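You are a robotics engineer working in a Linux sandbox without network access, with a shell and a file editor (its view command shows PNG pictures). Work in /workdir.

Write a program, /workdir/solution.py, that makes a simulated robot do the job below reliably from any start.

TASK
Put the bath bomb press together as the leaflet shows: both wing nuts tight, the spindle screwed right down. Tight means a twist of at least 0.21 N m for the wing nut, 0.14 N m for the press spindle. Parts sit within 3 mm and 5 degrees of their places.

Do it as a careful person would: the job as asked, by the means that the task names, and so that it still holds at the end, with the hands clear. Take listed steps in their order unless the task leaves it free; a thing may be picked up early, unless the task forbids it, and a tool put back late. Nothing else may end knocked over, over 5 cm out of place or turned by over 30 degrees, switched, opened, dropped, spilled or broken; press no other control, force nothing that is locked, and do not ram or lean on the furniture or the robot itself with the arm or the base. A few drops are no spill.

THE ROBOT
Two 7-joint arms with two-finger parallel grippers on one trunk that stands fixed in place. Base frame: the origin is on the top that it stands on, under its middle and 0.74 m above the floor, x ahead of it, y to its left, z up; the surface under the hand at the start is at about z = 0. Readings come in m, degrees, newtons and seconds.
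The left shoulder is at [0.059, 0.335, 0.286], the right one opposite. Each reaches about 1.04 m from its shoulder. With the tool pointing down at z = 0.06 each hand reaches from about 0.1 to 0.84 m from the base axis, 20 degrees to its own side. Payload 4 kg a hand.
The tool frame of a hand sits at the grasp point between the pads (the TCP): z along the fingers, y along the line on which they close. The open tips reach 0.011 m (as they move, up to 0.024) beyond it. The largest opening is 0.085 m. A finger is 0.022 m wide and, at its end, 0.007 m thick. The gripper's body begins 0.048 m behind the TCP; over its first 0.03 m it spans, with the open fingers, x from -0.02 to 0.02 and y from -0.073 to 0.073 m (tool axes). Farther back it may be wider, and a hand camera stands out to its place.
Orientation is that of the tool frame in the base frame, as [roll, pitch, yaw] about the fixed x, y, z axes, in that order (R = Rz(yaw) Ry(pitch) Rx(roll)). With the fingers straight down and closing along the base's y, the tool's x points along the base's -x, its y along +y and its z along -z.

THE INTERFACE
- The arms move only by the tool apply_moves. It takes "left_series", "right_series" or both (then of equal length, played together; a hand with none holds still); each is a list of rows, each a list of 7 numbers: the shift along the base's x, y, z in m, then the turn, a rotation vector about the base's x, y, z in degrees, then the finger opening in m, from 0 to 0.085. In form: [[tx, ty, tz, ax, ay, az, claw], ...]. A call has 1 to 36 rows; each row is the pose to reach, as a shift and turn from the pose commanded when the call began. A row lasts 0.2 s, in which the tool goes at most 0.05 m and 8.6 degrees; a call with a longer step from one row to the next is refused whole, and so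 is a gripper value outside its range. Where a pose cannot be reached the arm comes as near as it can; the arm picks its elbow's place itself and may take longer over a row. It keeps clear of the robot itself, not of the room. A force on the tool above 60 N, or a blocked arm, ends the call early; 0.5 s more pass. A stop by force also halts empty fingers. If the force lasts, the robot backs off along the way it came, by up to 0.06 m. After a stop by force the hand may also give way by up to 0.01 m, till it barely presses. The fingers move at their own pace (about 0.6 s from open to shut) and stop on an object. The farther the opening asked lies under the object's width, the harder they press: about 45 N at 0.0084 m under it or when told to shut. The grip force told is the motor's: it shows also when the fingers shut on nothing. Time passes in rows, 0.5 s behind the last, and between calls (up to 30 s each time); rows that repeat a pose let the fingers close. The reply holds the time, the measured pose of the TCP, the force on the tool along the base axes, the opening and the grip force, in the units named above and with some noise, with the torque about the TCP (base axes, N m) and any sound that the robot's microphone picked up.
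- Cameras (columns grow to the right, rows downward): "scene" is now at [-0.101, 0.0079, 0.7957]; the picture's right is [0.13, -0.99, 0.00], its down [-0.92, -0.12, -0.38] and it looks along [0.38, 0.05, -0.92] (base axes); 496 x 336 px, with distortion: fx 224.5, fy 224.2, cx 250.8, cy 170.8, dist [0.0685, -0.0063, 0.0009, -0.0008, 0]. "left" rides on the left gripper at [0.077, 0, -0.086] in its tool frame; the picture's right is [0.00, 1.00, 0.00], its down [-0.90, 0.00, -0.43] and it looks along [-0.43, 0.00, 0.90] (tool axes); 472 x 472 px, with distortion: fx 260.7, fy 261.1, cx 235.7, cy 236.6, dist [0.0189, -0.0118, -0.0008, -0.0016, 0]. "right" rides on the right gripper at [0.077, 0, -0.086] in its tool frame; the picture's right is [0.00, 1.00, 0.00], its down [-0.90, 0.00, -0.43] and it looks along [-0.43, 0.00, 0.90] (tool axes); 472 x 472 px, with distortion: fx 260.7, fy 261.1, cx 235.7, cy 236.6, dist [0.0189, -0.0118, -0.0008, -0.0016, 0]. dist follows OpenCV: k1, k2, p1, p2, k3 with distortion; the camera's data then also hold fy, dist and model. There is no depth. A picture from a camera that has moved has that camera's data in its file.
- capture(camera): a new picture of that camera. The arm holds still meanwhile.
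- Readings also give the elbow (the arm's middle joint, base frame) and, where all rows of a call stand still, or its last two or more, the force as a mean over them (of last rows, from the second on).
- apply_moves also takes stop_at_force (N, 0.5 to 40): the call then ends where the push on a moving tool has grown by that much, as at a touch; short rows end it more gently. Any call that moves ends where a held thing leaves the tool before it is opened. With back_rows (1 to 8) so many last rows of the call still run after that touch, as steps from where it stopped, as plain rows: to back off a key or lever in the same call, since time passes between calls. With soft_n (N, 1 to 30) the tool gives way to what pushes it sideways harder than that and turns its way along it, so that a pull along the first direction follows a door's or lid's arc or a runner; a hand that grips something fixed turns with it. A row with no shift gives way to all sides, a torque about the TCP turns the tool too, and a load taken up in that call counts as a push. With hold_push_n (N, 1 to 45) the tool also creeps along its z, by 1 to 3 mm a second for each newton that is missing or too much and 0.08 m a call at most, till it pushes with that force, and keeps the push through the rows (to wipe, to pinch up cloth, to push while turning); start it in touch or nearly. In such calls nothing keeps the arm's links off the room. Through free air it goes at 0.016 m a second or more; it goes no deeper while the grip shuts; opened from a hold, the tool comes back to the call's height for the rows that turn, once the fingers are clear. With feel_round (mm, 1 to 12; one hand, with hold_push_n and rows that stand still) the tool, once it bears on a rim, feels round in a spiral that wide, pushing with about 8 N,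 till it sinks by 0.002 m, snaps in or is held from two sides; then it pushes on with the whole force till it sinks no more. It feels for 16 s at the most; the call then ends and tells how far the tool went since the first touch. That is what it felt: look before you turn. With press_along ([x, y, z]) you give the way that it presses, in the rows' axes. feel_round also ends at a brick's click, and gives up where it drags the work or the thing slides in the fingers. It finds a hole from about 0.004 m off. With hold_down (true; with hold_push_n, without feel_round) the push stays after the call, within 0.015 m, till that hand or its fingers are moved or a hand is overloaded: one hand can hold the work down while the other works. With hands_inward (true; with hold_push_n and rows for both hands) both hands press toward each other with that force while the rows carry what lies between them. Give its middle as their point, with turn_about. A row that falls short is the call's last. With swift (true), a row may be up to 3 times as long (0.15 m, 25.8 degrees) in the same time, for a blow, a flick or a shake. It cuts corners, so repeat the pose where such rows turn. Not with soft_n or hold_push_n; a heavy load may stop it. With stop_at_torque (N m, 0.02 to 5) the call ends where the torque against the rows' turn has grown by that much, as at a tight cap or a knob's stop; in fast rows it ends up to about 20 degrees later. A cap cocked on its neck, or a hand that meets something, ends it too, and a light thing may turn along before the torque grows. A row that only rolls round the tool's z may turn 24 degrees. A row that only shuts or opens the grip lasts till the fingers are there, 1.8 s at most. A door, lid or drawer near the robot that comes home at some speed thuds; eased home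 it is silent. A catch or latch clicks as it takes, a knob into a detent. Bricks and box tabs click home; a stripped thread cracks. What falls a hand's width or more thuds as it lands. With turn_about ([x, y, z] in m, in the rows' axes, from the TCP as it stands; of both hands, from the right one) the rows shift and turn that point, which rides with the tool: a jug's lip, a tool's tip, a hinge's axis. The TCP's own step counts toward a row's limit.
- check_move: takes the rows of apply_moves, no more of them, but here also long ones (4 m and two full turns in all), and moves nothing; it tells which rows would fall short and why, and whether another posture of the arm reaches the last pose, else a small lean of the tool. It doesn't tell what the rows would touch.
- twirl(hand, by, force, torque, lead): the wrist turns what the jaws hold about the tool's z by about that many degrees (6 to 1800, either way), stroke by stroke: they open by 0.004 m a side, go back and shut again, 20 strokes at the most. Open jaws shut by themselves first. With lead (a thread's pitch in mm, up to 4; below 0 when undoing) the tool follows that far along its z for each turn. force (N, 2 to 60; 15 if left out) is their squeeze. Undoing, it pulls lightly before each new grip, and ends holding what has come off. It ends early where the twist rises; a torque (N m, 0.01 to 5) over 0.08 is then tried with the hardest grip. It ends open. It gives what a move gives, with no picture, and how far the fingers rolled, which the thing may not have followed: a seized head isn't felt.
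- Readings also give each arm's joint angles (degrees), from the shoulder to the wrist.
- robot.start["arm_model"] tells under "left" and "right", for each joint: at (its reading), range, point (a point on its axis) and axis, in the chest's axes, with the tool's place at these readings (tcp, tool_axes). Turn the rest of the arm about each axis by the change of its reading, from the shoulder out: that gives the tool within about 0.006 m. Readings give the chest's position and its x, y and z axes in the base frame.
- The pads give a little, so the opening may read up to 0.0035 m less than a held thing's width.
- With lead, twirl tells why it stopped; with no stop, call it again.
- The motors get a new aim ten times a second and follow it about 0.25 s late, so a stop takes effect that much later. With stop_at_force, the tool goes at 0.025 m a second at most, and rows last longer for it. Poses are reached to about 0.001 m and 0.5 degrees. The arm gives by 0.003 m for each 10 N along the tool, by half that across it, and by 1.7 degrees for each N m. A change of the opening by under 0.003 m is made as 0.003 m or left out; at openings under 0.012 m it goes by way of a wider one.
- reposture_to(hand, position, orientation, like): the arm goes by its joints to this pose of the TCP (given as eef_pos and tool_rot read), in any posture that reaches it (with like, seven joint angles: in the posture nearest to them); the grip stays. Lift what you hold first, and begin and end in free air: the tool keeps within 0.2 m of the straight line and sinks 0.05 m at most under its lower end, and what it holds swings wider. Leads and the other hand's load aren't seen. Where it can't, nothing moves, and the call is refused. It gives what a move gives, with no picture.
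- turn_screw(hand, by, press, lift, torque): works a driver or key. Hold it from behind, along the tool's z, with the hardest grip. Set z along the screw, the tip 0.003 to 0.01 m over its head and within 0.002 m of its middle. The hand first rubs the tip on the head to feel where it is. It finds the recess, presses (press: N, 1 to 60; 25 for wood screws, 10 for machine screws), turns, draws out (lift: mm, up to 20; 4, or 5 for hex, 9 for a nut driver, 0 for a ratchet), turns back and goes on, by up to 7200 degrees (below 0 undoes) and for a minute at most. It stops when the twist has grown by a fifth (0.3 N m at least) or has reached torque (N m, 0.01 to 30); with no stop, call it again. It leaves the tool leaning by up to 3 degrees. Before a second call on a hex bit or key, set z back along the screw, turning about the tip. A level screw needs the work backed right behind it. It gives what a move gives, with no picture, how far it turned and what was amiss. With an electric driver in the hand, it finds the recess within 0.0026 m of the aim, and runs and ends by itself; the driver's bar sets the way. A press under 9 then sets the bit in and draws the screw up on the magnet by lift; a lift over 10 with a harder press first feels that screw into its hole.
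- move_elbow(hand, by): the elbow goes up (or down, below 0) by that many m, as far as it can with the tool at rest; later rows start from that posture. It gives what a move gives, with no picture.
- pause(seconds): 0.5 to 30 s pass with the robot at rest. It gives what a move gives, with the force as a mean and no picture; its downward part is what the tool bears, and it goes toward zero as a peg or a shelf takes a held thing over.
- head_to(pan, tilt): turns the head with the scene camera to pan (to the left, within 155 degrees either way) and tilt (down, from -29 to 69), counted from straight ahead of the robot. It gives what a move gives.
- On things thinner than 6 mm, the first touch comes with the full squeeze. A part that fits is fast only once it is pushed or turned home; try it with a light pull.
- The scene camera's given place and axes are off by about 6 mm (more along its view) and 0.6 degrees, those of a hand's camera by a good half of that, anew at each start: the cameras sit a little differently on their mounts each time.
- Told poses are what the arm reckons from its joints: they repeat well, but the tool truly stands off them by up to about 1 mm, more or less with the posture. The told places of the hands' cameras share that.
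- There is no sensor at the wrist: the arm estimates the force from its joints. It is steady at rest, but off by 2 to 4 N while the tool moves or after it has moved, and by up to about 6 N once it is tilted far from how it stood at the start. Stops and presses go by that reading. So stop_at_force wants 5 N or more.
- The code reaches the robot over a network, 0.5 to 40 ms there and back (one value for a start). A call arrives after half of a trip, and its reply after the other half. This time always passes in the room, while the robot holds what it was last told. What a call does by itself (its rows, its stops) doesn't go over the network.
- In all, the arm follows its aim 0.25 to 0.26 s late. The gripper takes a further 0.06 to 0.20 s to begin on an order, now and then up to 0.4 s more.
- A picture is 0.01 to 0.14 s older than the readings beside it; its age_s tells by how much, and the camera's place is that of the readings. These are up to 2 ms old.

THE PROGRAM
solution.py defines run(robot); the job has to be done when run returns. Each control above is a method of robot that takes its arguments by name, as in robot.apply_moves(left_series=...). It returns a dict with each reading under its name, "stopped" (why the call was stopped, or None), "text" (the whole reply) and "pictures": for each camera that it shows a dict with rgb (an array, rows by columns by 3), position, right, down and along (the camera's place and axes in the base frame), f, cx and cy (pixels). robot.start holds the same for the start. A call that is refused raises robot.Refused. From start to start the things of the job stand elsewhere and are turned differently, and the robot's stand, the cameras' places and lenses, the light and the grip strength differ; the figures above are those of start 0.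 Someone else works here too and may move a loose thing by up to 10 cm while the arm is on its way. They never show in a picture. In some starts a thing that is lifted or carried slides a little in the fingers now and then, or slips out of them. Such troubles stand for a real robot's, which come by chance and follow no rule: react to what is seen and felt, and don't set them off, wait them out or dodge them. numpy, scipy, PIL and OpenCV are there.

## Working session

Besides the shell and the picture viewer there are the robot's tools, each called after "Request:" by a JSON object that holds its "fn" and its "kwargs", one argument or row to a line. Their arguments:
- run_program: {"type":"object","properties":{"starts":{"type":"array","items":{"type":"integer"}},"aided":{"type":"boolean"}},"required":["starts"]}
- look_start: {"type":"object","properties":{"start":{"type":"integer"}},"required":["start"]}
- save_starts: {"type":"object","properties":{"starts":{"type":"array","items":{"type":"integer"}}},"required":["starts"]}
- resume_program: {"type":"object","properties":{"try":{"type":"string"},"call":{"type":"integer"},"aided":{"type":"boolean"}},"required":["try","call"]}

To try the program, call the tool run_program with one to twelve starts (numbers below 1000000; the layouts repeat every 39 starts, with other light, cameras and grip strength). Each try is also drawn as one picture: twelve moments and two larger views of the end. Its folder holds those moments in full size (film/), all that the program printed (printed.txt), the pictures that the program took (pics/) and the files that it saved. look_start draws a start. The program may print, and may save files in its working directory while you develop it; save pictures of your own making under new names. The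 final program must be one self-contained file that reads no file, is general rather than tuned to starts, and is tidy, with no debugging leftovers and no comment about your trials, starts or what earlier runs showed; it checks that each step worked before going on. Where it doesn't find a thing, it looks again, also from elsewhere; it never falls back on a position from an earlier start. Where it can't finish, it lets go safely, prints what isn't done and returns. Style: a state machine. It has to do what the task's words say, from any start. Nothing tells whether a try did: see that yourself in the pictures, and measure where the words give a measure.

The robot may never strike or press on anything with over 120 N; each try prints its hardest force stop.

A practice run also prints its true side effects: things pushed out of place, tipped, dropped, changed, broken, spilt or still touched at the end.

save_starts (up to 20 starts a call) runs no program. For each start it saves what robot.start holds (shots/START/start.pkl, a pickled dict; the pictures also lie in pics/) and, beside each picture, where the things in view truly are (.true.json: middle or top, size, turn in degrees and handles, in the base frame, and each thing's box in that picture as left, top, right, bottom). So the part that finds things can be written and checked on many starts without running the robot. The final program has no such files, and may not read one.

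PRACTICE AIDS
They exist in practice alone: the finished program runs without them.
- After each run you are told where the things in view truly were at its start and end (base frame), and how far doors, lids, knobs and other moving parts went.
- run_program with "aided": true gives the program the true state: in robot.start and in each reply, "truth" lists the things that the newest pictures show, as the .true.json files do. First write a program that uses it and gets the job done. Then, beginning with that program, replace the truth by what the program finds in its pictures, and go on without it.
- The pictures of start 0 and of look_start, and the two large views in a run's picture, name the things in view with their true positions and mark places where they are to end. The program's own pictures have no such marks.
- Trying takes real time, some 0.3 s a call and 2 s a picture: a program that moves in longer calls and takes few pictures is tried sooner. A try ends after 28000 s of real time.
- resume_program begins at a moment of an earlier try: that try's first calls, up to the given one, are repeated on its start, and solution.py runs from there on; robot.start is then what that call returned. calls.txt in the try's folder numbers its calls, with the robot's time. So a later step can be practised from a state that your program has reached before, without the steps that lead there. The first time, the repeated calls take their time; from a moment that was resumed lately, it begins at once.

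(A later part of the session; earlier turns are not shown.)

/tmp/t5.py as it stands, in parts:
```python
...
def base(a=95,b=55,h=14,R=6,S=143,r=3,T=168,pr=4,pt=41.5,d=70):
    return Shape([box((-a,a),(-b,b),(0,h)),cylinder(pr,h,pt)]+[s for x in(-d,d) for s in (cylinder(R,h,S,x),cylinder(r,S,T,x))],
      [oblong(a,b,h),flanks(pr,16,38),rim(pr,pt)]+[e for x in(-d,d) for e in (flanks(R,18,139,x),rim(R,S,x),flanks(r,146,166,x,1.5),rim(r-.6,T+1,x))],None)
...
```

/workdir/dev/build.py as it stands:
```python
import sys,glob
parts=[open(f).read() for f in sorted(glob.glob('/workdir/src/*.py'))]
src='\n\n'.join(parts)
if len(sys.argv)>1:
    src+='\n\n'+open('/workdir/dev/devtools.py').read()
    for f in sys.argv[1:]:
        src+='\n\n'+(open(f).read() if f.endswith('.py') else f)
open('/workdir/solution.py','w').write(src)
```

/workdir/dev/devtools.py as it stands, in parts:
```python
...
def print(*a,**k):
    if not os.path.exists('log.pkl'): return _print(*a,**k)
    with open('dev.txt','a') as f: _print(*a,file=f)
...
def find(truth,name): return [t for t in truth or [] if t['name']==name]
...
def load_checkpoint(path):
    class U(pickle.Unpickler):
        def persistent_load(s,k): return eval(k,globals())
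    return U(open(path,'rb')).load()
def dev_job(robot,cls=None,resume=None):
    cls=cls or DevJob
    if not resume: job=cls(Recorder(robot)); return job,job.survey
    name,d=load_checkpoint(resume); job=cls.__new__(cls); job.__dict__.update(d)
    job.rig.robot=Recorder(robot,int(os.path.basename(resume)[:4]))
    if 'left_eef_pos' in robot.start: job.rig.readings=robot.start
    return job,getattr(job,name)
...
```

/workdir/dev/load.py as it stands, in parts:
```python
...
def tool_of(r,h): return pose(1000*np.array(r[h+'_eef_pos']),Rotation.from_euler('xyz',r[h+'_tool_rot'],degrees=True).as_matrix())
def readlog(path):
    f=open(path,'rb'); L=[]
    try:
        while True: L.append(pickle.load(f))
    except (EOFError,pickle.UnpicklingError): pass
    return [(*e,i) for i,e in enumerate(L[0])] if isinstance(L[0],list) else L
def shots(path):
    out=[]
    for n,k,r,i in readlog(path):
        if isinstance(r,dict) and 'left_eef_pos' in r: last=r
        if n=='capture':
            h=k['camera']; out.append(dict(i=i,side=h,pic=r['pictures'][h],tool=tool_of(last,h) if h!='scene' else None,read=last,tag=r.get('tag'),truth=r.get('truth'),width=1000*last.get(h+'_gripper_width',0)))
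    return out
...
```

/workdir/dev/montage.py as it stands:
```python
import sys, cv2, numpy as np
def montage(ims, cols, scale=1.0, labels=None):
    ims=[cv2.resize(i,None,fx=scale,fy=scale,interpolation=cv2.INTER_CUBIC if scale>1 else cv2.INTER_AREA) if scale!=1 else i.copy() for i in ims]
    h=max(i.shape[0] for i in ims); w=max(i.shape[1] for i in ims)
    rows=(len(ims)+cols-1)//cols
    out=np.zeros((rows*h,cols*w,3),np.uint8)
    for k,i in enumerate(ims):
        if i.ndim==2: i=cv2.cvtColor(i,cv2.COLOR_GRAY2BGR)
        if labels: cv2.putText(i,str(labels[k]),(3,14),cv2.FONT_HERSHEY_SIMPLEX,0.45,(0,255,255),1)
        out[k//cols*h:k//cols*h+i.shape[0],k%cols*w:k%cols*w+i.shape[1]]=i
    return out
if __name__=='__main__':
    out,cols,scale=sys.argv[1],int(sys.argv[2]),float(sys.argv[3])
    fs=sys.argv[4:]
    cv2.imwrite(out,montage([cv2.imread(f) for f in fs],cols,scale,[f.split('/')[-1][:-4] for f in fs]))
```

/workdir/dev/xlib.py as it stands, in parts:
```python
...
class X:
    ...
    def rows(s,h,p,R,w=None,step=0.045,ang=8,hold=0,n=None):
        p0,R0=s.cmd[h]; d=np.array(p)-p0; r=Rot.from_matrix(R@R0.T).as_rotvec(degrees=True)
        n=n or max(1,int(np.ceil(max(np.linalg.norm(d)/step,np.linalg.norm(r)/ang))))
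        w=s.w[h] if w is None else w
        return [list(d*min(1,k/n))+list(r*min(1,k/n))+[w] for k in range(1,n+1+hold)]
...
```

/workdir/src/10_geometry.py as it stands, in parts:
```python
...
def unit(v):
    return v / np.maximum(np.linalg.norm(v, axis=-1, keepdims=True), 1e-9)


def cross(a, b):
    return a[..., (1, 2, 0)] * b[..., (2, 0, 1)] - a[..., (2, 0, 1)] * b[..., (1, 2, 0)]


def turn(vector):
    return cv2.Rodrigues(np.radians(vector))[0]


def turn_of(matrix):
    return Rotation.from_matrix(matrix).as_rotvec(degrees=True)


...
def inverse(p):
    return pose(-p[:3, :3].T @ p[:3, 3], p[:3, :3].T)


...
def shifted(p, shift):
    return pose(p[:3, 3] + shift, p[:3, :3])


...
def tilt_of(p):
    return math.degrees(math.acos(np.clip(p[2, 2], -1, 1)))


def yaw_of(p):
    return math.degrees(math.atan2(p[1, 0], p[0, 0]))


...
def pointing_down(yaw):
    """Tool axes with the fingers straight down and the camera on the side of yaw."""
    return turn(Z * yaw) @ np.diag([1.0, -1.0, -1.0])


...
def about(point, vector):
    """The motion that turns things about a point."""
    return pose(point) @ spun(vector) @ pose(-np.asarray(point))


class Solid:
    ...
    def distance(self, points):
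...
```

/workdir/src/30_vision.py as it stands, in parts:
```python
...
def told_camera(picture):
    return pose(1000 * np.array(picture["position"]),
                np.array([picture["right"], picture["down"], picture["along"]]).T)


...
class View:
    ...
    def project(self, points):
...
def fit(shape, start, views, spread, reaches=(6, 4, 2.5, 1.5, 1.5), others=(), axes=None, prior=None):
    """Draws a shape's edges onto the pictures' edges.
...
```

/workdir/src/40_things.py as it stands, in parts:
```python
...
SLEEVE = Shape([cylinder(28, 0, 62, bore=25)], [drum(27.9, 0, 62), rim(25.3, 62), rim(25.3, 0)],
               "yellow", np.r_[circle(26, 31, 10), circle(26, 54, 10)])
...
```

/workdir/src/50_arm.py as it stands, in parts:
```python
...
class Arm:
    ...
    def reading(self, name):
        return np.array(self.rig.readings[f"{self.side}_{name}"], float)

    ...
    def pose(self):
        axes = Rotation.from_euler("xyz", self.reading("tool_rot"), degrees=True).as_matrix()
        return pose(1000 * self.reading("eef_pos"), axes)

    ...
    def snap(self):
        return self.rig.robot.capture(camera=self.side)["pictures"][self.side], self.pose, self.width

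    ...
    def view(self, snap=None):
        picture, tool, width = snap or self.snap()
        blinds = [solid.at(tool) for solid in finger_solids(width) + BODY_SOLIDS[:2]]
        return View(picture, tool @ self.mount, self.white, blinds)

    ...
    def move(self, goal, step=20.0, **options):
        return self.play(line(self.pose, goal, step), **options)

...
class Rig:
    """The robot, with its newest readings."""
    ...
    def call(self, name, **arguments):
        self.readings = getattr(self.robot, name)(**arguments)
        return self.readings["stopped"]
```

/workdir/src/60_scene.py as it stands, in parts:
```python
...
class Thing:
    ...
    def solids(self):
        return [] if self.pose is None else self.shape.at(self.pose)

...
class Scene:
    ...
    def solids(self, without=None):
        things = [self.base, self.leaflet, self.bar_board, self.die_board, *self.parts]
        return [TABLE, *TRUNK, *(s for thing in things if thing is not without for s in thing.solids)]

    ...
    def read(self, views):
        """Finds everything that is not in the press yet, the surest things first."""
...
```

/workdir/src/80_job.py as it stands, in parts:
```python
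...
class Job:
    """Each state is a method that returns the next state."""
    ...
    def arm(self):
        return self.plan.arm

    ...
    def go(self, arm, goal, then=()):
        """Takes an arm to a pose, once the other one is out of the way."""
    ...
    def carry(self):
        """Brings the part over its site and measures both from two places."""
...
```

View /workdir/runs/011_start0/film/11_191s.png

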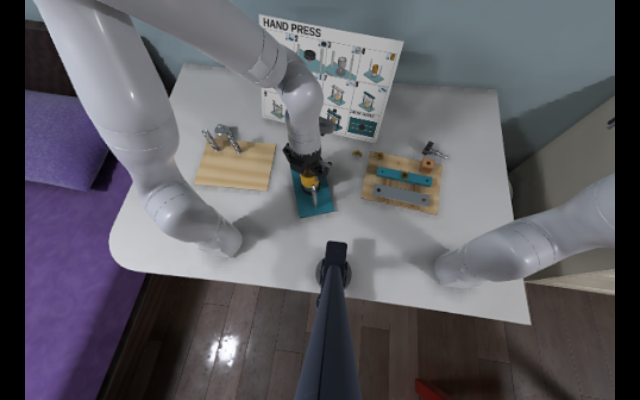

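```bash
cd /workdir; ls runs/011_start1/cp; cat > dev/e7.py <<'E'
def run(robot):
    import glob
    job,state=dev_job(robot,resume=glob.glob('/workdir/runs/011_start1/cp/*_2_choose.pkl')[0])
    r=job.rig.robot; arm=job.rig.arms[0]; rng=np.random.default_rng(1)
    job.go(arm,pose((215,230,130),pointing_down(20)))
    arm.snap()
    for k in range(22):
        d=rng.normal(size=3)*(0.6 if k%2 else 2.0); w=rng.normal(size=3)*0.15*(k%3==0)
        if k>=14:
            d=rng.normal(size=3)*8; w=np.zeros(3)
            r.apply_moves(left_series=[[*(d/1000),0,0,0,arm.opening/1000]]*2+[[0,0,0,0,0,0,arm.opening/1000]])
        else: r.apply_moves(left_series=[[*(d/1000),*w,arm.opening/1000]])
        arm.snap()
        if k%5==0: r.pause(seconds=2); arm.snap()
E
python3 dev/build.py dev/e7.py
```

```text
0000_0_survey.pkl
0034_0_choose.pkl
0034_0_locate.pkl
0041_0_approach.pkl
0044_0_grasp.pkl
0054_0_carry.pkl
0060_0_insert.pkl
0065_0_release.pkl
0067_0_verify.pkl
0073_1_choose.pkl
0073_1_locate.pkl
0080_1_approach.pkl
0083_1_grasp.pkl
0093_1_carry.pkl
0101_1_insert.pkl
0106_1_release.pkl
0108_1_verify.pkl
0114_2_choose.pkl
0114_2_locate.pkl
0122_2_approach.pkl
0125_2_grasp.pkl
0134_2_carry.pkl
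0141_2_insert.pkl
```

Request:
{"fn": "resume_program", "kwargs": {
  "try": "runs/011_start1",
  "call": 114
}}

```text
start 1: the program ran to its end; ended at 195 s after 59 calls; force stops 0; side effects: none; picture: runs/012_start1/film.png
truly, at the start (base frame, m): press base middle [0.186, 0.032, 0.085], turned 11.0 degrees; riser ring middle [0.169, 0.203, 0.015], turned -92.0 degrees; lower die middle [0.175, 0.363, 0.027], turned -92.0 degrees; mould sleeve middle [0.305, 0.214, 0.039], turned -38.0 degrees; upper die middle [0.186, 0.292, 0.032], turned 142.0 degrees; press platen middle [0.208, -0.275, 0.024], turned -65.0 degrees; cross bar middle [0.266, -0.247, 0.029], turned -65.0 degrees; return spring middle [0.265, 0.279, 0.059], turned -92.0 degrees; return spring middle [0.268, 0.354, 0.059], turned -92.0 degrees; press spindle middle [0.34, -0.257, 0.046], turned -146.0 degrees; wing nut middle [0.335, -0.084, 0.007], turned -164.0 degrees; wing nut middle [0.34, -0.174, 0.007], turned 153.0 degrees; leaflet middle [0.519, 0.018, 0.133], turned -87.0 degrees; bar and nut board middle [0.262, -0.249, 0.021], turned -65.0 degrees; die and spring board middle [0.22, 0.281, 0.018], turned -92.0 degrees
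truly, at the end (base frame, m): press base middle [0.186, 0.032, 0.085], turned 11.0 degrees; riser ring middle [0.187, 0.032, 0.023], turned -93.0 degrees; lower die middle [0.186, 0.031, 0.049], turned -57.0 degrees; mould sleeve middle [0.305, 0.214, 0.039], turned -38.0 degrees; upper die middle [0.186, 0.292, 0.032], turned 142.0 degrees; press platen middle [0.208, -0.275, 0.024], turned -65.0 degrees; cross bar middle [0.266, -0.247, 0.029], turned -65.0 degrees; return spring middle [0.265, 0.279, 0.059], turned -92.0 degrees; return spring middle [0.268, 0.354, 0.059], turned -92.0 degrees; press spindle middle [0.34, -0.257, 0.046], turned -146.0 degrees; wing nut middle [0.335, -0.084, 0.007], turned -164.0 degrees; wing nut middle [0.34, -0.174, 0.007], turned 153.0 degrees; die and spring board middle [0.22, 0.281, 0.018], turned -92.0 degrees; leaflet middle [0.519, 0.018, 0.133], turned -87.0 degrees; bar and nut board middle [0.262, -0.249, 0.021], turned -65.0 degrees
```

```bash
cd /workdir; cat > /tmp/h.py <<'E'
exec(open('/workdir/dev/load.py').read())
L=readlog('/workdir/runs/012_start1/log.pkl'); side='left'
name,st=load_checkpoint(glob.glob('/workdir/runs/011_start1/cp/*_2_choose.pkl')[0]); job=Job.__new__(Job); job.__dict__.update(st); arm=job.rig.arms[0]
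S=[];C=None
for n,k,r,i in L[1:]:
    if n in('apply_moves','pause'):
        last=r; rows=k.get('left_series')
        if rows and C is not None: w=rows[-1]; C=pose(C[:3,3]+1000*np.array(w[:3]),turn(np.array(w[3:6]))@C[:3,:3])
    if n=='capture':
        M=tool_of(last,side); pic=r['pictures'][side]
        if C is None: C=M
        S.append((i,pic,M,C,told_camera(pic),np.array(last['left_joint angles'])))
g=lambda p:cv2.GaussianBlur(cv2.cvtColor(p['rgb'],cv2.COLOR_RGB2GRAY),(0,0),.7)
v0=arm.view((S[0][1],S[0][2],70)); g0=g(S[0][1])
pts=cv2.goodFeaturesToTrack(g0,400,0.004,6,mask=cv2.erode(v0.unblocked,np.ones((25,25))))[:,0]
# depth by ray casting on the scene
n=(pts-v0.centre)/v0.focal; rays=unit(np.c_[n,np.ones(len(n))]@v0.camera[:3,:3].T); t=np.zeros(len(pts)); sol=job.scene.solids()
for _ in range(60): t+=np.min([s.distance(v0.eye+rays*t[:,None]) for s in sol],0)
P=v0.eye+rays*t[:,None]; ok=(t<400); P=P[ok]; pts=pts[ok]; print(len(P))
cam0=v0.camera; base=v0.project(P); out=[]
for i,pic,M,C,TC,q in S:
    p1,stt,_=cv2.calcOpticalFlowPyrLK(g0,g(pic),pts,None,winSize=(15,15),maxLevel=3); fl=p1-pts
    def res(x):
        T=pose(S[0][2][:3,3]+x[:3],turn(x[3:])@S[0][2][:3,:3]); v=copy.copy(v0); v.camera=T@arm.mount; v.eye=v.camera[:3,3]
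        return (v.project(P)-base-fl).ravel()
    x=least_squares(res,np.zeros(6),loss='cauchy',f_scale=.1).x
    d=lambda A,B:np.r_[(A-B)[:3,3],turn_of(A[:3,:3]@B[:3,:3].T)]
    e1,e2,e3=x-d(M,S[0][2]),x-d(C,S[0][3]),x-d(TC@inverse(S[0][4])@S[0][2],S[0][2]); out.append([e1,e2,e3]); print(i,'vis-told',e1,'vis-cmd',e2)
print(np.std(out,0))
E
python3 /tmp/h.py
```

```text
282
119 vis-told [0. 0. 0. 0. 0. 0.] vis-cmd [0. 0. 0. 0. 0. 0.]
121 vis-told [-0.18  0.04 -0.19 -0.1   0.05 -0.03] vis-cmd [ 0.43 -0.31  0.35 -0.09 -0.16 -0.  ]
123 vis-told [-0.33  0.18 -0.78  0.04 -0.   -0.18] vis-cmd [ 0.18 -0.17 -0.25  0.05 -0.2  -0.15]
125 vis-told [-0.45 -0.43  1.29  0.04 -0.43  0.12] vis-cmd [ 0.08 -0.22  1.31  0.04 -0.63  0.15]
127 vis-told [ 0.14  0.04  0.86 -0.18  0.13 -0.11] vis-cmd [ 0.64  0.67  0.94 -0.17 -0.07 -0.08]
129 vis-told [ 0.01  0.26 -0.57  0.01 -0.09 -0.19] vis-cmd [ 1.08 -0.15 -0.39 -0.02  0.02  0.2 ]
131 vis-told [ 0.69  0.    0.52  0.01  0.27 -0.17] vis-cmd [ 1.08 -0.03  1.05  0.02  0.29  0.12]
133 vis-told [ 0.48  0.11  0.36 -0.02  0.21 -0.25] vis-cmd [ 0.91 -0.15  1.12 -0.05  0.32  0.14]
135 vis-told [ 0.55  0.01  0.5  -0.01  0.18 -0.23] vis-cmd [ 0.87 -0.16  1.26 -0.03  0.29  0.15]
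137 vis-told [ 0.35  0.2   0.77 -0.04  0.22 -0.31] vis-cmd [ 1.5  -0.07  1.19  0.01  0.54  0.18]
139 vis-told [ 0.22  0.6   0.51 -0.1   0.27 -0.22] vis-cmd [ 1.41  0.99  0.99 -0.15  0.56  0.27]
141 vis-told [-0.58  1.68  3.2   0.14 -0.5  -0.18] vis-cmd [ 0.33  1.6   4.14  0.1  -0.21  0.3 ]
143 vis-told [-0.27  3.69  2.24 -0.56 -0.19  0.2 ] vis-cmd [ 0.61  4.24  2.33 -0.52 -0.21  0.23]
145 vis-told [ 0.46  0.41  0.84 -0.1   0.18 -0.23] vis-cmd [ 1.13  0.32  1.8  -0.06  0.15 -0.2 ]
147 vis-told [ 0.46  0.6   0.63 -0.17  0.25 -0.23] vis-cmd [ 1.33  0.41  1.79 -0.13  0.23 -0.2 ]
149 vis-told [ 0.6   0.08  1.8   0.   -0.   -0.28] vis-cmd [ 1.04 -0.56  2.54  0.04 -0.03 -0.25]
151 vis-told [ 0.7   0.04  0.63 -0.06  0.26 -0.2 ] vis-cmd [ 1.76 -0.41  1.17 -0.12  0.19  0.06]
153 vis-told [1.01 0.69 4.9  0.46 0.68 0.01] vis-cmd [2.13 0.41 4.87 0.36 0.7  0.26]
155 vis-told [ 0.65  0.27  0.41 -0.24  0.28 -0.01] vis-cmd [ 1.57  0.49  0.28 -0.21  0.25  0.14]
157 vis-told [ 0.74  0.06  0.48 -0.1   0.23 -0.24] vis-cmd [ 1.06 -0.02  0.65 -0.14  0.38  0.02]
159 vis-told [ 1.06  0.34  0.34 -0.11  0.42 -0.11] vis-cmd [ 1.48  0.16  0.71 -0.21  0.44  0.14]
161 vis-told [1.05 0.51 4.25 0.38 0.55 0.04] vis-cmd [1.87 0.62 4.52 0.41 0.52 0.29]
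163 vis-told [ 0.76  0.22  0.67 -0.05  0.4  -0.25] vis-cmd [ 1.28 -0.06  1.24 -0.15  0.42  0.01]
165 vis-told [ 1.58 -0.6   5.57  0.59  0.69  0.03] vis-cmd [0.9  0.12 5.04 0.58 0.75 0.29]
167 vis-told [ 1.19  0.01  1.08 -0.1   0.34 -0.23] vis-cmd [-0.09 -0.57  0.35 -0.23  0.46  0.03]
169 vis-told [-0.3   0.3   4.18  0.49 -0.74 -0.28] vis-cmd [-1.19  0.32  2.96  0.49 -0.68 -0.03]
171 vis-told [ 1.45  0.11  1.19 -0.22  0.49 -0.09] vis-cmd [ 0.67  0.03  0.06 -0.22  0.55  0.17]
173 vis-told [ 0.57 -0.49  1.93  0.03 -0.07 -0.25] vis-cmd [-0.81 -0.97  1.1   0.09  0.12 -0.09]
[[0.56 0.77 1.61 0.23 0.33 0.13]
 [0.76 0.92 1.49 0.23 0.36 0.16]
 [0.55 0.79 1.58 0.24 0.32 0.13]]
```

```bash
cd /workdir; python3 - <<'E'
s=open('/tmp/h.py').read().split("g=lambda")[0]
exec(s)
sl=job.scene.parts[2]; print(sl.middle, S[0][2][:3,3]); out=[]
ref=fit(SLEEVE,sl.pose,[arm.view((S[0][1],S[0][2],70))],(5,5,.01,.01,.01,.01),(5,3,2,1.5,1.5)).pose
ud=job.scene.parts[3]
for i,pic,M,C,TC,q in S:
    o=[]
    for T in (M,C):
        v=arm.view((pic,T,70)); o+=list((fit(SLEEVE,ref,[v],(5,5,.01,.01,.01,.01),(3,2,1.5,1.5)).pose-ref)[:2,3])
    out.append(o); print(i,np.array(o),pic.get('age_s'),(M-C)[:3,3])
print(np.std(out,0))
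cv2.imwrite('/tmp/m.png',np.hstack([S[k][1]['rgb'][:,:,::-1] for k in (0,17)]))
E
```

```text
[305.83 212.88  35.61] [214.7 229.6 129.4]
119 [-0.02  0.09 -0.02  0.09] 0.038 [0. 0. 0.]
121 [ 0.14  0.23  0.37 -0.57] 0.026 [ 0.61 -0.34  0.54]
123 [ 0.16  0.19  0.51 -0.6 ] 0.037 [ 0.51 -0.34  0.54]
125 [ 0.02  0.11 -0.86 -0.15] 0.045 [0.53 0.21 0.02]
127 [ 0.23  0.22 -0.63 -0.46] 0.033 [0.5  0.63 0.08]
129 [-0.08  0.08 -1.08 -0.11] 0.031 [ 1.07 -0.41  0.18]
131 [ 0.05  0.36 -0.39 -0.1 ] 0.039 [ 0.4  -0.03  0.53]
133 [ 0.04  0.4  -0.3   0.08] 0.027 [ 0.42 -0.27  0.76]
135 [-0.03  0.39 -0.3  -0.04] 0.038 [ 0.32 -0.17  0.76]
137 [ 0.22  0.35 -0.39 -0.26] 0.046 [ 1.15 -0.27  0.42]
139 [ 0.38  0.22 -0.35 -0.93] 0.044 [1.2  0.4  0.48]
141 [ 0.22  0.34 -0.27 -0.28] 0.042 [ 0.91 -0.09  0.94]
143 [-0.07  0.43 -0.97 -0.21] 0.017 [0.88 0.56 0.09]
145 [ 0.05  0.21  0.   -0.17] 0.048 [ 0.67 -0.09  0.95]
147 [ 0.08  0.24  0.18 -0.45] 0.04 [ 0.87 -0.19  1.15]
149 [-0.03  0.19 -0.26  0.61] 0.038 [ 0.43 -0.64  0.74]
151 [-0.    0.52 -0.4   0.09] 0.036 [ 1.05 -0.45  0.54]
153 [-0.    0.45 -1.08  0.48] 0.024 [ 1.12 -0.28 -0.03]
155 [-0.02  0.52 -1.02  0.  ] 0.022 [ 0.92  0.22 -0.13]
157 [-0.15  0.6  -0.22  0.32] 0.021 [ 0.32 -0.08  0.17]
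159 [-0.03  0.38 -0.49  0.29] 0.045 [ 0.42 -0.18  0.37]
161 [-0.22  0.61 -1.15  0.03] 0.044 [0.82 0.12 0.27]
163 [ 0.09  0.49 -0.47  0.52] 0.043 [ 0.52 -0.28  0.57]
165 [-0.07  0.63  0.69 -0.52] 0.045 [-0.68  0.72 -0.53]
167 [-0.38  0.61  1.07  0.83] 0.016 [-1.28 -0.58 -0.73]
169 [-0.08  0.55  0.95 -0.  ] 0.025 [-0.88  0.02 -1.23]
171 [-0.13  0.62  0.8   0.16] 0.016 [-0.78 -0.08 -1.13]
173 [0.06 0.56 1.67 0.49] 0.048 [-1.38 -0.48 -0.83]
[0.15 0.17 0.7  0.4 ]
```

```bash
cd /workdir; cat > /tmp/h2.py <<'E'
exec(open('/workdir/dev/load.py').read())
def jac(ch,q):
    M=np.eye(4); P=[];A=[]
    for p,a,x in zip(ch.points,ch.axes,q):
        P.append(carry(M,p)); A.append(M[:3,:3]@a); M=M@about(p,a*x)
    T=M@ch.stretched
    return np.array([np.r_[np.radians(cross(a,T[:3,3]-p)),a] for p,a in zip(P,A)]).T
D=[]
for run in sys.argv[1:]:
  L=readlog(f'/workdir/runs/{run}/log.pkl')
  class F: start=pickle.load(open(f'/workdir/shots/{run.split("start")[1]}/start.pkl','rb'))
  rig=Rig(F)
  for arm in rig.arms:
    side=arm.side; C=tool_of(L[0][2],side); q0=np.array(L[0][2][side+'_joint angles']); ok=run[:3]=='011'
    for n,k,r,i in L[1:]:
        if not isinstance(r,dict) or side+'_eef_pos' not in r or n=='check_move': continue
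        M=tool_of(r,side); rows=k.get(side+'_series'); q=np.array(r[side+'_joint angles'])
        if rows: w=rows[-1]; C=pose(C[:3,3]+1000*np.array(w[:3]),turn(np.array(w[3:6]))@C[:3,:3])
        if (r['stopped'] and rows) or n in('reposture_to','move_elbow'): ok=False
        if rows and ok:
            e=np.r_[(M-C)[:3,3],turn_of(M[:3,:3]@C[:3,:3].T)]; J=jac(arm.chain,q)
            D.append((run,side,i,len(rows),e,J,q-q0))
        q0=q
W=np.r_[1,1,1,5,5,5]
for run,side,i,n,e,J,dq in D:
    if side=='left' or 1: print(run[-2:],side[0],i,n,'dq',dq.round(1),'err',(np.linalg.pinv(J*W[:,None],1e-3)@(e*W)))
E
python3 /tmp/h2.py 011_start1 | cut -c1-150
```

```text
t1 l 4 1 dq [ 0.  -1.1 -0.4 -5.3 -0.5  6.1  0.6] err [ 0.06 -0.02  0.   -0.01  0.06 -0.05 -0.07]
t1 l 6 30 dq [ -38.   -21.    44.3   24.3  -10.2   -5.2 -148. ] err [-0.05  0.13  0.06 -0.13 -0.06  0.1  -0.07]
t1 l 8 3 dq [ 10.7  -4.1 -11.4   4.    0.8   0.  -22.2] err [ 0.1  -0.08 -0.15  0.09  0.09  0.04 -0.46]
t1 l 11 7 dq [ 15.9   3.2 -15.1  -3.1  -0.3   0.1  19.2] err [ 0.16  0.23 -0.14 -0.11  0.1   0.1  -0.42]
t1 l 14 7 dq [ 15.7   6.4 -15.   -6.4   2.7   0.5  19.2] err [ 0.28  0.28 -0.14 -0.25  0.37  0.27 -0.18]
t1 l 17 12 dq [ -1.5   2.  -11.7  -1.2   2.3   0.3  78.8] err [ 0.16  0.03 -0.03 -0.07  0.23  0.05 -0.24]
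t1 l 20 25 dq [-48.7  -7.4  45.2   6.6  -5.5  -1.1 -94.9] err [-0.1   0.05  0.09  0.01 -0.13  0.03  0.22]
t1 r 1 3 dq [  0.5  -3.8   1.9 -11.    3.8  12.7  -3.8] err [ 0.06 -0.09  0.03  0.04  0.03 -0.07 -0.01]
t1 r 3 18 dq [-25.5 -24.9  -8.9  21.1  21.3  -8.4 147.9] err [-0.04  0.02  0.03  0.02 -0.13  0.05  0.3 ]
t1 r 22 4 dq [ 12.2  -6.3 -21.    5.    3.5   0.3 -34.1] err [ 0.04  0.12 -0.01 -0.09  0.02  0.05  0.15]
t1 r 25 7 dq [ 13.3   6.6 -14.2  -5.5  -3.2  -0.3  23.1] err [ 0.2   0.02 -0.19  0.    0.22 -0.05 -0.34]
t1 r 28 7 dq [15.6  8.  -8.7 -9.  -1.2  1.  26.2] err [ 0.09 -0.17 -0.1   0.16  0.11 -0.21  0.19]
t1 r 31 12 dq [ -4.4   2.  -14.3  -2.4   2.7   0.7  79.2] err [-0.11  0.1   0.01 -0.08 -0.1   0.18  0.34]
t1 r 34 25 dq [-48.9 -10.   45.8  11.5  -1.8  -1.5 -94.8] err [-0.1  -0.08  0.09  0.07 -0.04 -0.12  0.31]
t1 r 36 21 dq [  69.8   45.2  -60.1  -20.2   18.3  -21.7 -144.2] err [-0.01  0.3  -0.06 -0.53 -0.17  0.47  0.1 ]
t1 r 39 13 dq [-11.1   5.4 -22.1   0.6  19.4   5.3  76.4] err [-0.    0.1  -0.04 -0.13 -0.01  0.18  0.25]
```

```bash
cd /workdir; cat > dev/e8.py <<'E'
def run(robot):
    import glob
    job,state=dev_job(robot,resume=glob.glob('/workdir/runs/011_start1/cp/*_2_choose.pkl')[0])
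    r=job.rig.robot; arm=job.rig.arms[0]
    def err(G): M=arm.pose; return np.r_[(M-G)[:3,3],turn_of(M[:3,:3]@G[:3,:3].T)]
    def rel(steps): job.rig.call('apply_moves',left_series=[[*(np.array(d,float)/1000),0,0,0,arm.opening/1000] for d in steps])
    for G in (pose((230,130,230),pointing_down(20)),):
        job.go(arm,G); print('arrive',err(G))
        for name,steps in [('updown',[(0,0,6),(0,0,6),(0,0,3),(0,0,0)])]*3+[('slow',[(0,0,6),(0,0,6)]+[(0,0,z) for z in np.linspace(5.5,0,12)])]*2+[('vslow',[(0,0,2),(0,0,2)]+[(0,0,z) for z in np.linspace(1.9,0,20)])]*2+[('downup',[(0,0,-6),(0,0,-6),(0,0,-3),(0,0,0)])]*2+[('x',[(4,0,0),(4,0,0),(2,0,0),(0,0,0)])]*2+[('-x',[(-4,0,0),(-4,0,0),(-2,0,0),(0,0,0)])]*2+[('y',[(0,4,0),(0,4,0),(0,2,0),(0,0,0)])]*2+[('-y',[(0,-4,0),(0,-4,0),(0,-2,0),(0,0,0)])]*2+[('dither',[np.ones(3)*3*(-.7)**k for k in range(12) for _ in range(2)]+[(0,0,0)])]*2+[('still',[(0,0,0)])]*2:
            rel(steps); print(name,err(G),arm.reading('joint angles'))
        c=0
        for s in [.1]*8+[-.1]*12+[.3]*4+[-.3]*4:
            c+=s; rel([(s,0,0)]); print('step x',round(c,1),err(G))
E
python3 dev/build.py dev/e8.py
```

```text
(no output)
```

Request:
{"fn": "resume_program", "kwargs": {
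  "try": "runs/011_start1",
  "call": 114
}}

```text
start 1: the program ran to its end; ended at 231 s after 53 calls; force stops 0; side effects: none; picture: runs/013_start1/film.png
truly, at the start (base frame, m): press base middle [0.186, 0.032, 0.085], turned 11.0 degrees; riser ring middle [0.169, 0.203, 0.015], turned -92.0 degrees; lower die middle [0.175, 0.363, 0.027], turned -92.0 degrees; mould sleeve middle [0.305, 0.214, 0.039], turned -38.0 degrees; upper die middle [0.186, 0.292, 0.032], turned 142.0 degrees; press platen middle [0.208, -0.275, 0.024], turned -65.0 degrees; cross bar middle [0.266, -0.247, 0.029], turned -65.0 degrees; return spring middle [0.265, 0.279, 0.059], turned -92.0 degrees; return spring middle [0.268, 0.354, 0.059], turned -92.0 degrees; press spindle middle [0.34, -0.257, 0.046], turned -146.0 degrees; wing nut middle [0.335, -0.084, 0.007], turned -164.0 degrees; wing nut middle [0.34, -0.174, 0.007], turned 153.0 degrees; leaflet middle [0.519, 0.018, 0.133], turned -87.0 degrees; bar and nut board middle [0.262, -0.249, 0.021], turned -65.0 degrees; die and spring board middle [0.22, 0.281, 0.018], turned -92.0 degrees
truly, at the end (base frame, m): press base middle [0.186, 0.032, 0.085], turned 11.0 degrees; riser ring middle [0.187, 0.032, 0.023], turned -93.0 degrees; lower die middle [0.186, 0.031, 0.049], turned -57.0 degrees; mould sleeve middle [0.305, 0.214, 0.039], turned -38.0 degrees; upper die middle [0.186, 0.292, 0.032], turned 142.0 degrees; press platen middle [0.208, -0.275, 0.024], turned -65.0 degrees; cross bar middle [0.266, -0.247, 0.029], turned -65.0 degrees; return spring middle [0.265, 0.279, 0.059], turned -92.0 degrees; return spring middle [0.268, 0.354, 0.059], turned -92.0 degrees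; press spindle middle [0.34, -0.257, 0.046], turned -146.0 degrees; wing nut middle [0.335, -0.084, 0.007], turned -164.0 degrees; wing nut middle [0.34, -0.174, 0.007], turned 153.0 degrees; die and spring board middle [0.22, 0.281, 0.018], turned -92.0 degrees; leaflet middle [0.519, 0.018, 0.133], turned -87.0 degrees; bar and nut board middle [0.262, -0.249, 0.021], turned -65.0 degrees
```

```bash
cd /workdir; cat runs/013_start1/dev.txt
```

```text
arrive [-0.1   1.1  -0.2  -0.03  0.09  0.  ]
updown [ 0.2   0.3  -0.8  -0.03  0.09  0.  ] [  2.2   1.  -46.9 121.6   0.8  57.8 -69.5]
updown [ 0.    0.2   0.4  -0.03  0.09  0.  ] [  2.3   0.9 -46.8 121.4   0.7  58.  -69.4]
updown [ 0.3   0.3  -0.1  -0.03  0.09  0.  ] [  2.4   1.  -46.7 121.5   0.8  57.9 -69.5]
slow [-0.1   0.3   0.   -0.03  0.09  0.  ] [  2.4   0.9 -46.7 121.5   0.7  57.9 -69.4]
slow [-0.2   0.2  -0.4  -0.03  0.09  0.  ] [  2.5   1.  -46.6 121.6   0.7  57.8 -69.5]
vslow [-0.4   0.3   0.7  -0.03  0.09  0.  ] [  2.5   0.8 -46.6 121.4   0.6  58.  -69.3]
vslow [-0.4   0.3   0.6  -0.03  0.09  0.  ] [  2.5   0.8 -46.6 121.4   0.6  58.  -69.4]
downup [-0.1  -0.2  -0.3  -0.09 -0.03  0.  ] [  2.6   0.9 -46.5 121.5   0.7  57.8 -69.6]
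downup [ 0.4  -0.1   0.2  -0.09 -0.03  0.  ] [  2.6   0.9 -46.4 121.5   0.7  57.9 -69.4]
x [ 0.  -0.2 -0.1  0.   0.  -0. ] [  2.8   0.9 -46.4 121.5   0.8  57.8 -69.6]
x [ 0.2 -0.3 -0.2  0.   0.  -0. ] [  2.9   1.  -46.4 121.5   0.8  57.8 -69.6]
-x [-0.1  -0.4  -0.4  -0.03  0.09  0.  ] [  2.9   1.  -46.3 121.5   0.8  57.8 -69.6]
-x [-0.1  -0.4  -0.1  -0.03  0.09  0.  ] [  2.9   1.  -46.3 121.5   0.7  57.9 -69.6]
y [ 0.2   0.3  -0.3  -0.03  0.09  0.  ] [  2.9   0.9 -46.2 121.5   0.7  57.8 -69.4]
y [ 0.3 -0.2  0.3  0.   0.  -0. ] [  3.    1.  -46.2 121.4   0.8  57.9 -69.5]
-y [ 0.   -0.2   0.   -0.03  0.09  0.  ] [  3.    1.  -46.1 121.5   0.7  57.9 -69.5]
-y [ 0.1   0.3  -0.1  -0.03  0.09  0.  ] [  3.    0.9 -46.  121.5   0.7  57.8 -69.4]
dither [ 0.1  -0.5   0.3  -0.03  0.09  0.  ] [  3.3   1.  -45.9 121.4   0.8  57.9 -69.6]
dither [-0.1  -0.2   0.2  -0.03  0.09  0.  ] [  3.4   0.9 -45.8 121.4   0.7  57.9 -69.5]
still [-0.1  -0.2   0.2  -0.03  0.09  0.  ] [  3.4   0.9 -45.8 121.4   0.7  57.9 -69.5]
still [-0.1  -0.2   0.2  -0.03  0.09  0.  ] [  3.4   0.9 -45.8 121.4   0.7  57.9 -69.5]
step x 0.1 [-0.1  -0.2   0.2  -0.03  0.09  0.  ]
step x 0.2 [-0.1  -0.2   0.2  -0.03  0.09  0.  ]
step x 0.3 [-0.1  -0.2   0.2  -0.03  0.09  0.  ]
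step x 0.4 [ 1.   -0.1   0.1  -0.03  0.09  0.  ]
step x 0.5 [ 0.9  -0.1   0.   -0.03  0.09  0.  ]
step x 0.6 [ 0.9  -0.1   0.1  -0.03  0.09  0.  ]
step x 0.7 [ 0.9  -0.1   0.1  -0.03  0.09  0.  ]
step x 0.8 [ 0.9  -0.1   0.1  -0.03  0.09  0.  ]
step x 0.7 [ 0.9  -0.1   0.1  -0.03  0.09  0.  ]
step x 0.6 [ 0.9  -0.1   0.1  -0.03  0.09  0.  ]
step x 0.5 [ 0.9  -0.1   0.1  -0.03  0.09  0.  ]
step x 0.4 [ 0.9  -0.1   0.1  -0.03  0.09  0.  ]
step x 0.3 [ 0.9  -0.1   0.1  -0.03  0.09  0.  ]
step x 0.2 [ 0.9  -0.1   0.1  -0.03  0.09  0.  ]
step x 0.1 [-0.2  -0.2   0.3  -0.03  0.09  0.  ]
step x 0.0 [-0.1  -0.1   0.4  -0.03  0.09  0.  ]
step x -0.1 [-0.1  -0.1   0.3  -0.03  0.09  0.  ]
step x -0.2 [-0.1  -0.1   0.3  -0.03  0.09  0.  ]
step x -0.3 [-0.1  -0.1   0.3  -0.03  0.09  0.  ]
step x -0.4 [-0.1  -0.1   0.3  -0.03  0.09  0.  ]
step x -0.1 [-0.1  -0.1   0.3  -0.03  0.09  0.  ]
step x 0.2 [-0.1  -0.1   0.3  -0.03  0.09  0.  ]
step x 0.5 [ 0.8   0.    0.5  -0.03  0.09  0.  ]
step x 0.8 [ 0.7   0.    0.4  -0.03  0.09  0.  ]
step x 0.5 [ 0.7   0.    0.4  -0.03  0.09  0.  ]
step x 0.2 [ 0.7   0.    0.4  -0.03  0.09  0.  ]
step x -0.1 [-0.3  -0.4   0.1  -0.03  0.09  0.  ]
step x -0.4 [-0.2  -0.4   0.1  -0.03  0.09  0.  ]
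```

```bash
cd /workdir; ls runs/011_start0/cp | tail -3; cat > dev/e9.py <<'E'
def run(robot):
    import glob
    job,state=dev_job(robot,resume=glob.glob('/workdir/runs/011_start0/cp/*_2_insert.pkl')[0])
    r=job.rig.robot; arm=job.arm; seat=job.place@inverse(job.held)
    def show(t): P=arm.pose@job.held; print(t,'foot',(P-job.place)[:2,3],round(P[2,3],1),'F',arm.reading('force'),'T',arm.reading('ft_torque'),'w',round(arm.width,1))
    def rel(steps,**o): return job.rig.call('apply_moves',left_series=[[*(np.array(d,float)/1000),0,0,0,arm.opening/1000] for d in steps],**o)
    arm.move(shifted(seat,Z*43),8); show('hover')
    for k in range(44):
        rel([(0,0,-1)]); show(k)
        if np.linalg.norm(arm.reading('force'))>25: break
    arm.snap()
    rel([(0,0,0)]*10,hold_push_n=12,feel_round=3,press_along=[0,0,-1]); show('feel'); print(job.rig.readings['text'][job.rig.readings['text'].find('head pan'):])
    arm.snap()
E
python3 dev/build.py dev/e9.py
```

```text
0127_2_grasp.pkl
0137_2_carry.pkl
0143_2_insert.pkl
```

Request:
{"fn": "resume_program", "kwargs": {
  "try": "runs/011_start0",
  "call": 143
}}

```text
start 0: the program ran to its end; ended at 224 s after 48 calls; force stops 0; side effects: press sleeve is still touched; picture: runs/014_start0/film.png
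truly, at the start (base frame, m): press base middle [0.265, 0.102, 0.085], turned 19.0 degrees; riser ring middle [0.291, 0.339, 0.015], turned 59.0 degrees; lower die middle [0.25, 0.457, 0.027], turned 96.0 degrees; mould sleeve middle [0.372, 0.287, 0.039], turned -89.0 degrees; upper die middle [0.432, 0.435, 0.028], turned 100.0 degrees; press platen middle [0.266, -0.181, 0.024], turned -97.0 degrees; cross bar middle [0.33, -0.188, 0.029], turned -97.0 degrees; return spring middle [0.37, 0.367, 0.059], turned -89.0 degrees; return spring middle [0.368, 0.442, 0.059], turned -89.0 degrees; press spindle middle [0.436, -0.291, 0.021], turned 153.0 degrees; wing nut middle [0.412, -0.035, 0.007], turned -96.0 degrees; wing nut middle [0.408, -0.109, 0.015], turned -112.0 degrees; leaflet middle [0.588, 0.098, 0.133], turned -99.0 degrees; bar and nut board middle [0.325, -0.188, 0.021], turned -97.0 degrees; die and spring board middle [0.325, 0.366, 0.018], turned -89.0 degrees
truly, at the end (base frame, m): press base middle [0.265, 0.102, 0.085], turned 19.0 degrees; riser ring middle [0.265, 0.102, 0.023], turned 45.0 degrees; lower die middle [0.265, 0.103, 0.049], turned 69.0 degrees; mould sleeve middle [0.266, 0.103, 0.061], turned 114.0 degrees; upper die middle [0.432, 0.435, 0.028], turned 100.0 degrees; press platen middle [0.266, -0.181, 0.024], turned -97.0 degrees; cross bar middle [0.33, -0.188, 0.029], turned -97.0 degrees; return spring middle [0.37, 0.367, 0.059], turned -89.0 degrees; return spring middle [0.368, 0.442, 0.059], turned -89.0 degrees; press spindle middle [0.436, -0.291, 0.021], turned 153.0 degrees; wing nut middle [0.412, -0.035, 0.007], turned -96.0 degrees; wing nut middle [0.408, -0.109, 0.015], turned -112.0 degrees; die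 and spring board middle [0.325, 0.366, 0.018], turned -89.0 degrees; leaflet middle [0.588, 0.098, 0.133], turned -99.0 degrees; bar and nut board middle [0.325, -0.188, 0.021], turned -97.0 degrees
```

```bash
cd /workdir; cat runs/014_start0/dev.txt
```

```text
hover foot [0.05 0.5 ] 70.9 F [-0.4 -1.3 -1.1] T [ 0.21 -0.2   0.13] w 54.0
0 foot [0.25 0.5 ] 69.6 F [-0.4 -1.1 -1.3] T [ 0.12 -0.05  0.04] w 54.0
1 foot [0.15 0.6 ] 68.3 F [-0.5 -1.  -1.1] T [ 0.   -0.2   0.05] w 54.0
2 foot [ 0.44 -0.83] 68.3 F [-0.5 -1.1 -0.7] T [-0.01 -0.08  0.04] w 54.0
3 foot [ 0.15 -0.6 ] 67.0 F [ 0.  -1.1 -0.6] T [ 0.06 -0.08 -0.04] w 54.0
4 foot [ 0.24 -0.33] 65.9 F [ 0.5 -1.2 -0.5] T [ 0.22 -0.03 -0.04] w 54.0
5 foot [ 0.34 -0.53] 64.6 F [ 0.5 -1.2 -0.8] T [ 0.17  0.05 -0.04] w 54.0
6 foot [ 0.24 -0.33] 63.3 F [ 0.5 -0.3 -1.4] T [ 0.16 -0.02 -0.01] w 54.0
7 foot [ 0.24 -0.43] 63.4 F [ 0.5 -0.4 -1.4] T [ 0.16 -0.02 -0.01] w 54.0
8 foot [ 0.34 -0.43] 62.2 F [ 0.5 -0.1 -0.9] T [0.2  0.02 0.01] w 54.0
9 foot [-0.05 -0.3 ] 60.8 F [ 1.   0.  -1.2] T [-0.01  0.14  0.09] w 54.0
10 foot [0.15 0.1 ] 59.7 F [ 0.7 -0.6 -1.4] T [0.12 0.19 0.17] w 54.0
11 foot [0.24 0.07] 59.6 F [ 0.8 -0.6 -1.4] T [0.1  0.22 0.18] w 54.0
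12 foot [ 0.14 -0.13] 57.9 F [ 0.3 -0.3 -1.1] T [ 0.15 -0.05  0.15] w 54.0
13 foot [-0.05 -0.  ] 56.4 F [-0.3 -0.6 -0.9] T [ 0.08 -0.09  0.24] w 54.0
14 foot [ 0.04 -0.03] 56.3 F [-0.3 -0.6 -1.1] T [ 0.04 -0.09  0.25] w 54.0
15 foot [ 0.14 -0.03] 54.9 F [ 0.  -1.1 -1.4] T [ 0.07 -0.04  0.23] w 54.0
16 foot [ 0.14 -0.03] 53.7 F [ 0.3 -1.6 -0.9] T [ 0.27 -0.06  0.26] w 54.0
17 foot [0.04 0.07] 52.5 F [ 0.8 -1.6 -1.1] T [0.28 0.17 0.2 ] w 54.0
18 foot [-0.16 -0.03] 51.6 F [ 0.8 -1.7 -0.9] T [0.18 0.14 0.18] w 54.0
19 foot [-0.15  0.1 ] 50.6 F [ 0.7 -2.4 -1.1] T [0.24 0.02 0.09] w 54.0
20 foot [0.04 0.07] 49.6 F [ 0.1 -2.  -0.9] T [0.21 0.1  0.13] w 54.0
21 foot [0.24 0.07] 48.3 F [-0.3 -2.  -1.2] T [0.29 0.06 0.28] w 54.0
22 foot [ 0.24 -0.03] 48.3 F [-0.3 -1.9 -1.2] T [0.3  0.06 0.28] w 54.0
23 foot [-0.06  0.17] 46.8 F [-0.1 -2.2 -1. ] T [0.27 0.02 0.31] w 54.0
24 foot [0.04 0.17] 45.6 F [-0.9 -2.1 -1.1] T [ 0.23 -0.14  0.26] w 54.0
25 foot [0.04 0.17] 45.5 F [-1.  -2.  -0.9] T [ 0.27 -0.11  0.26] w 54.0
26 foot [-0.16  0.07] 44.1 F [-0.7 -2.1 -0.5] T [0.19 0.01 0.25] w 54.0
27 foot [-0.26  0.17] 42.7 F [-0.3 -1.9 -0.7] T [0.09 0.14 0.33] w 54.0
28 foot [-0.26  0.17] 41.7 F [ 0.2 -2.3 -0.5] T [0.13 0.21 0.23] w 54.0
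29 foot [ 0.14 -0.03] 40.7 F [-0.8 -1.8  0.3] T [ 0.09 -0.04  0.2 ] w 54.0
30 foot [ 0.14 -0.13] 39.5 F [-1.  -1.6  0.7] T [ 0.17 -0.14  0.12] w 54.0
31 foot [ 0.04 -0.03] 39.6 F [-1.  -1.6  0.6] T [ 0.17 -0.14  0.12] w 54.0
32 foot [ 0.14 -0.33] 38.0 F [-1.2 -1.   0.7] T [ 0.16 -0.17  0.01] w 54.0
33 foot [-0.15 -0.1 ] 36.8 F [-1.5 -0.9  0.6] T [ 0.14 -0.28  0.11] w 54.0
34 foot [-0.06 -0.13] 36.8 F [-1.5 -0.9  0.6] T [ 0.14 -0.26  0.11] w 54.0
35 foot [-0.06 -0.33] 35.2 F [-1.3 -0.9  0.2] T [ 0.14 -0.19  0.07] w 54.0
36 foot [-0.25 -0.2 ] 33.8 F [-1.7 -1.1  0. ] T [ 0.27 -0.13  0.05] w 54.0
37 foot [-0.16  0.07] 32.4 F [-1.6 -1.2 -0.3] T [ 0.33 -0.22  0.12] w 54.0
38 foot [ 0.11 -0.22] 31.9 F [-1.5 -1.  -0.1] T [ 0.2  -0.2   0.01] w 54.0
39 foot [-0.16 -0.13] 31.2 F [-1.8 -1.3  0.8] T [ 0.26 -0.29  0.04] w 54.0
40 foot [-0.22 -0.12] 31.2 F [-2.2 -1.3  3.4] T [ 0.32 -0.28  0.04] w 54.0
41 foot [-0.22 -0.12] 31.2 F [-2.6 -0.8  6.2] T [ 0.34 -0.27  0.04] w 54.0
42 foot [-0.22 -0.12] 31.2 F [-3.  -0.4  8.9] T [ 0.35 -0.26  0.04] w 54.0
43 foot [-0.22 -0.12] 31.2 F [-3.3  0.1 11.6] T [ 0.37 -0.24  0.04] w 54.0
    stop 190 stopped in row 10 (left hand): it sank and bears again, or is held from two sides; the commanded pose is now the measured one
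feel foot [ 1.1  -0.31] 31.6 F [-2.3 -2.4  0.9] T [ 0.15 -0.04  0.02] w 54.0
head pan, tilt: [7.7, 67.6]
stopped in row 10 (left hand): it sank and bears again, or is held from two sides; the commanded pose is now the measured one
```

```bash
cd /workdir; python3 - <<'E'
exec(open('/workdir/dev/load.py').read())
for st in (0,1,16):
  for f in sorted(glob.glob(f'/workdir/runs/011_start{st}/cp/*')):
    if 'choose' in f or 'insert' in f:
        n,d=load_checkpoint(f); b=d['scene'].base.pose; print(st,f[-20:],b[:3,3],round(yaw_of(b),2),round(tilt_of(b),2))
S={s['i']:s for s in shots('/workdir/runs/011_start0/log.pkl')}
print(list(S)); print([t for t in S[64]['truth'] if t['name']=='press base'])
ims=[cv2.resize(S[i]['pic']['rgb'][:,:,::-1],None,fx=1.6,fy=1.6,interpolation=cv2.INTER_CUBIC) for i in (60,64) if i in S]
cv2.imwrite('/tmp/m.png',np.hstack(ims))
E
```

```text
0 cp/0035_0_choose.pkl [265.13 101.08   0.2 ] 19.21 0.15
0 cp/0064_0_insert.pkl [265.59 101.64   0.78] 19.22 0.14
0 cp/0077_1_choose.pkl [265.51 101.58   0.54] 19.2 0.08
0 cp/0105_1_insert.pkl [265.07 102.23   1.21] 19.14 0.1
0 cp/0118_2_choose.pkl [264.89 102.19   0.37] 19.25 0.25
0 cp/0143_2_insert.pkl [265.22 102.34   0.34] 19.16 0.03
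1 cp/0034_0_choose.pkl [188.67  31.26   2.85] 11.51 0.22
1 cp/0060_0_insert.pkl [186.66  32.14   0.87] 11.3 0.04
1 cp/0073_1_choose.pkl [186.7   32.11   0.78] 11.43 0.01
1 cp/0101_1_insert.pkl [186.88  32.13   1.06] 11.28 0.13
1 cp/0114_2_choose.pkl [186.78  32.38   0.78] 11.57 0.13
1 cp/0141_2_insert.pkl [185.54  31.47   0.49] 11.78 0.21
16 cp/0034_0_choose.pkl [271.25 -16.86   0.81] 141.12 0.2
16 cp/0060_0_insert.pkl [270.74 -16.56   0.95] 141.13 0.14
16 cp/0073_1_choose.pkl [271.05 -16.36   0.75] 141.17 0.03
[9, 12, 15, 18, 23, 26, 29, 33, 40, 44, 47, 60, 64, 74, 77, 82, 85, 88, 101, 105, 115, 118, 121, 124, 127, 140, 143]
[{'name': 'press base', 'centre': [0.265, 0.102, 0.085], 'size': [0.19, 0.11, 0.169], 'yaw': 19.0, 'tilt': 0, 'foot_top_z': [0.0, 0.169]}]
```

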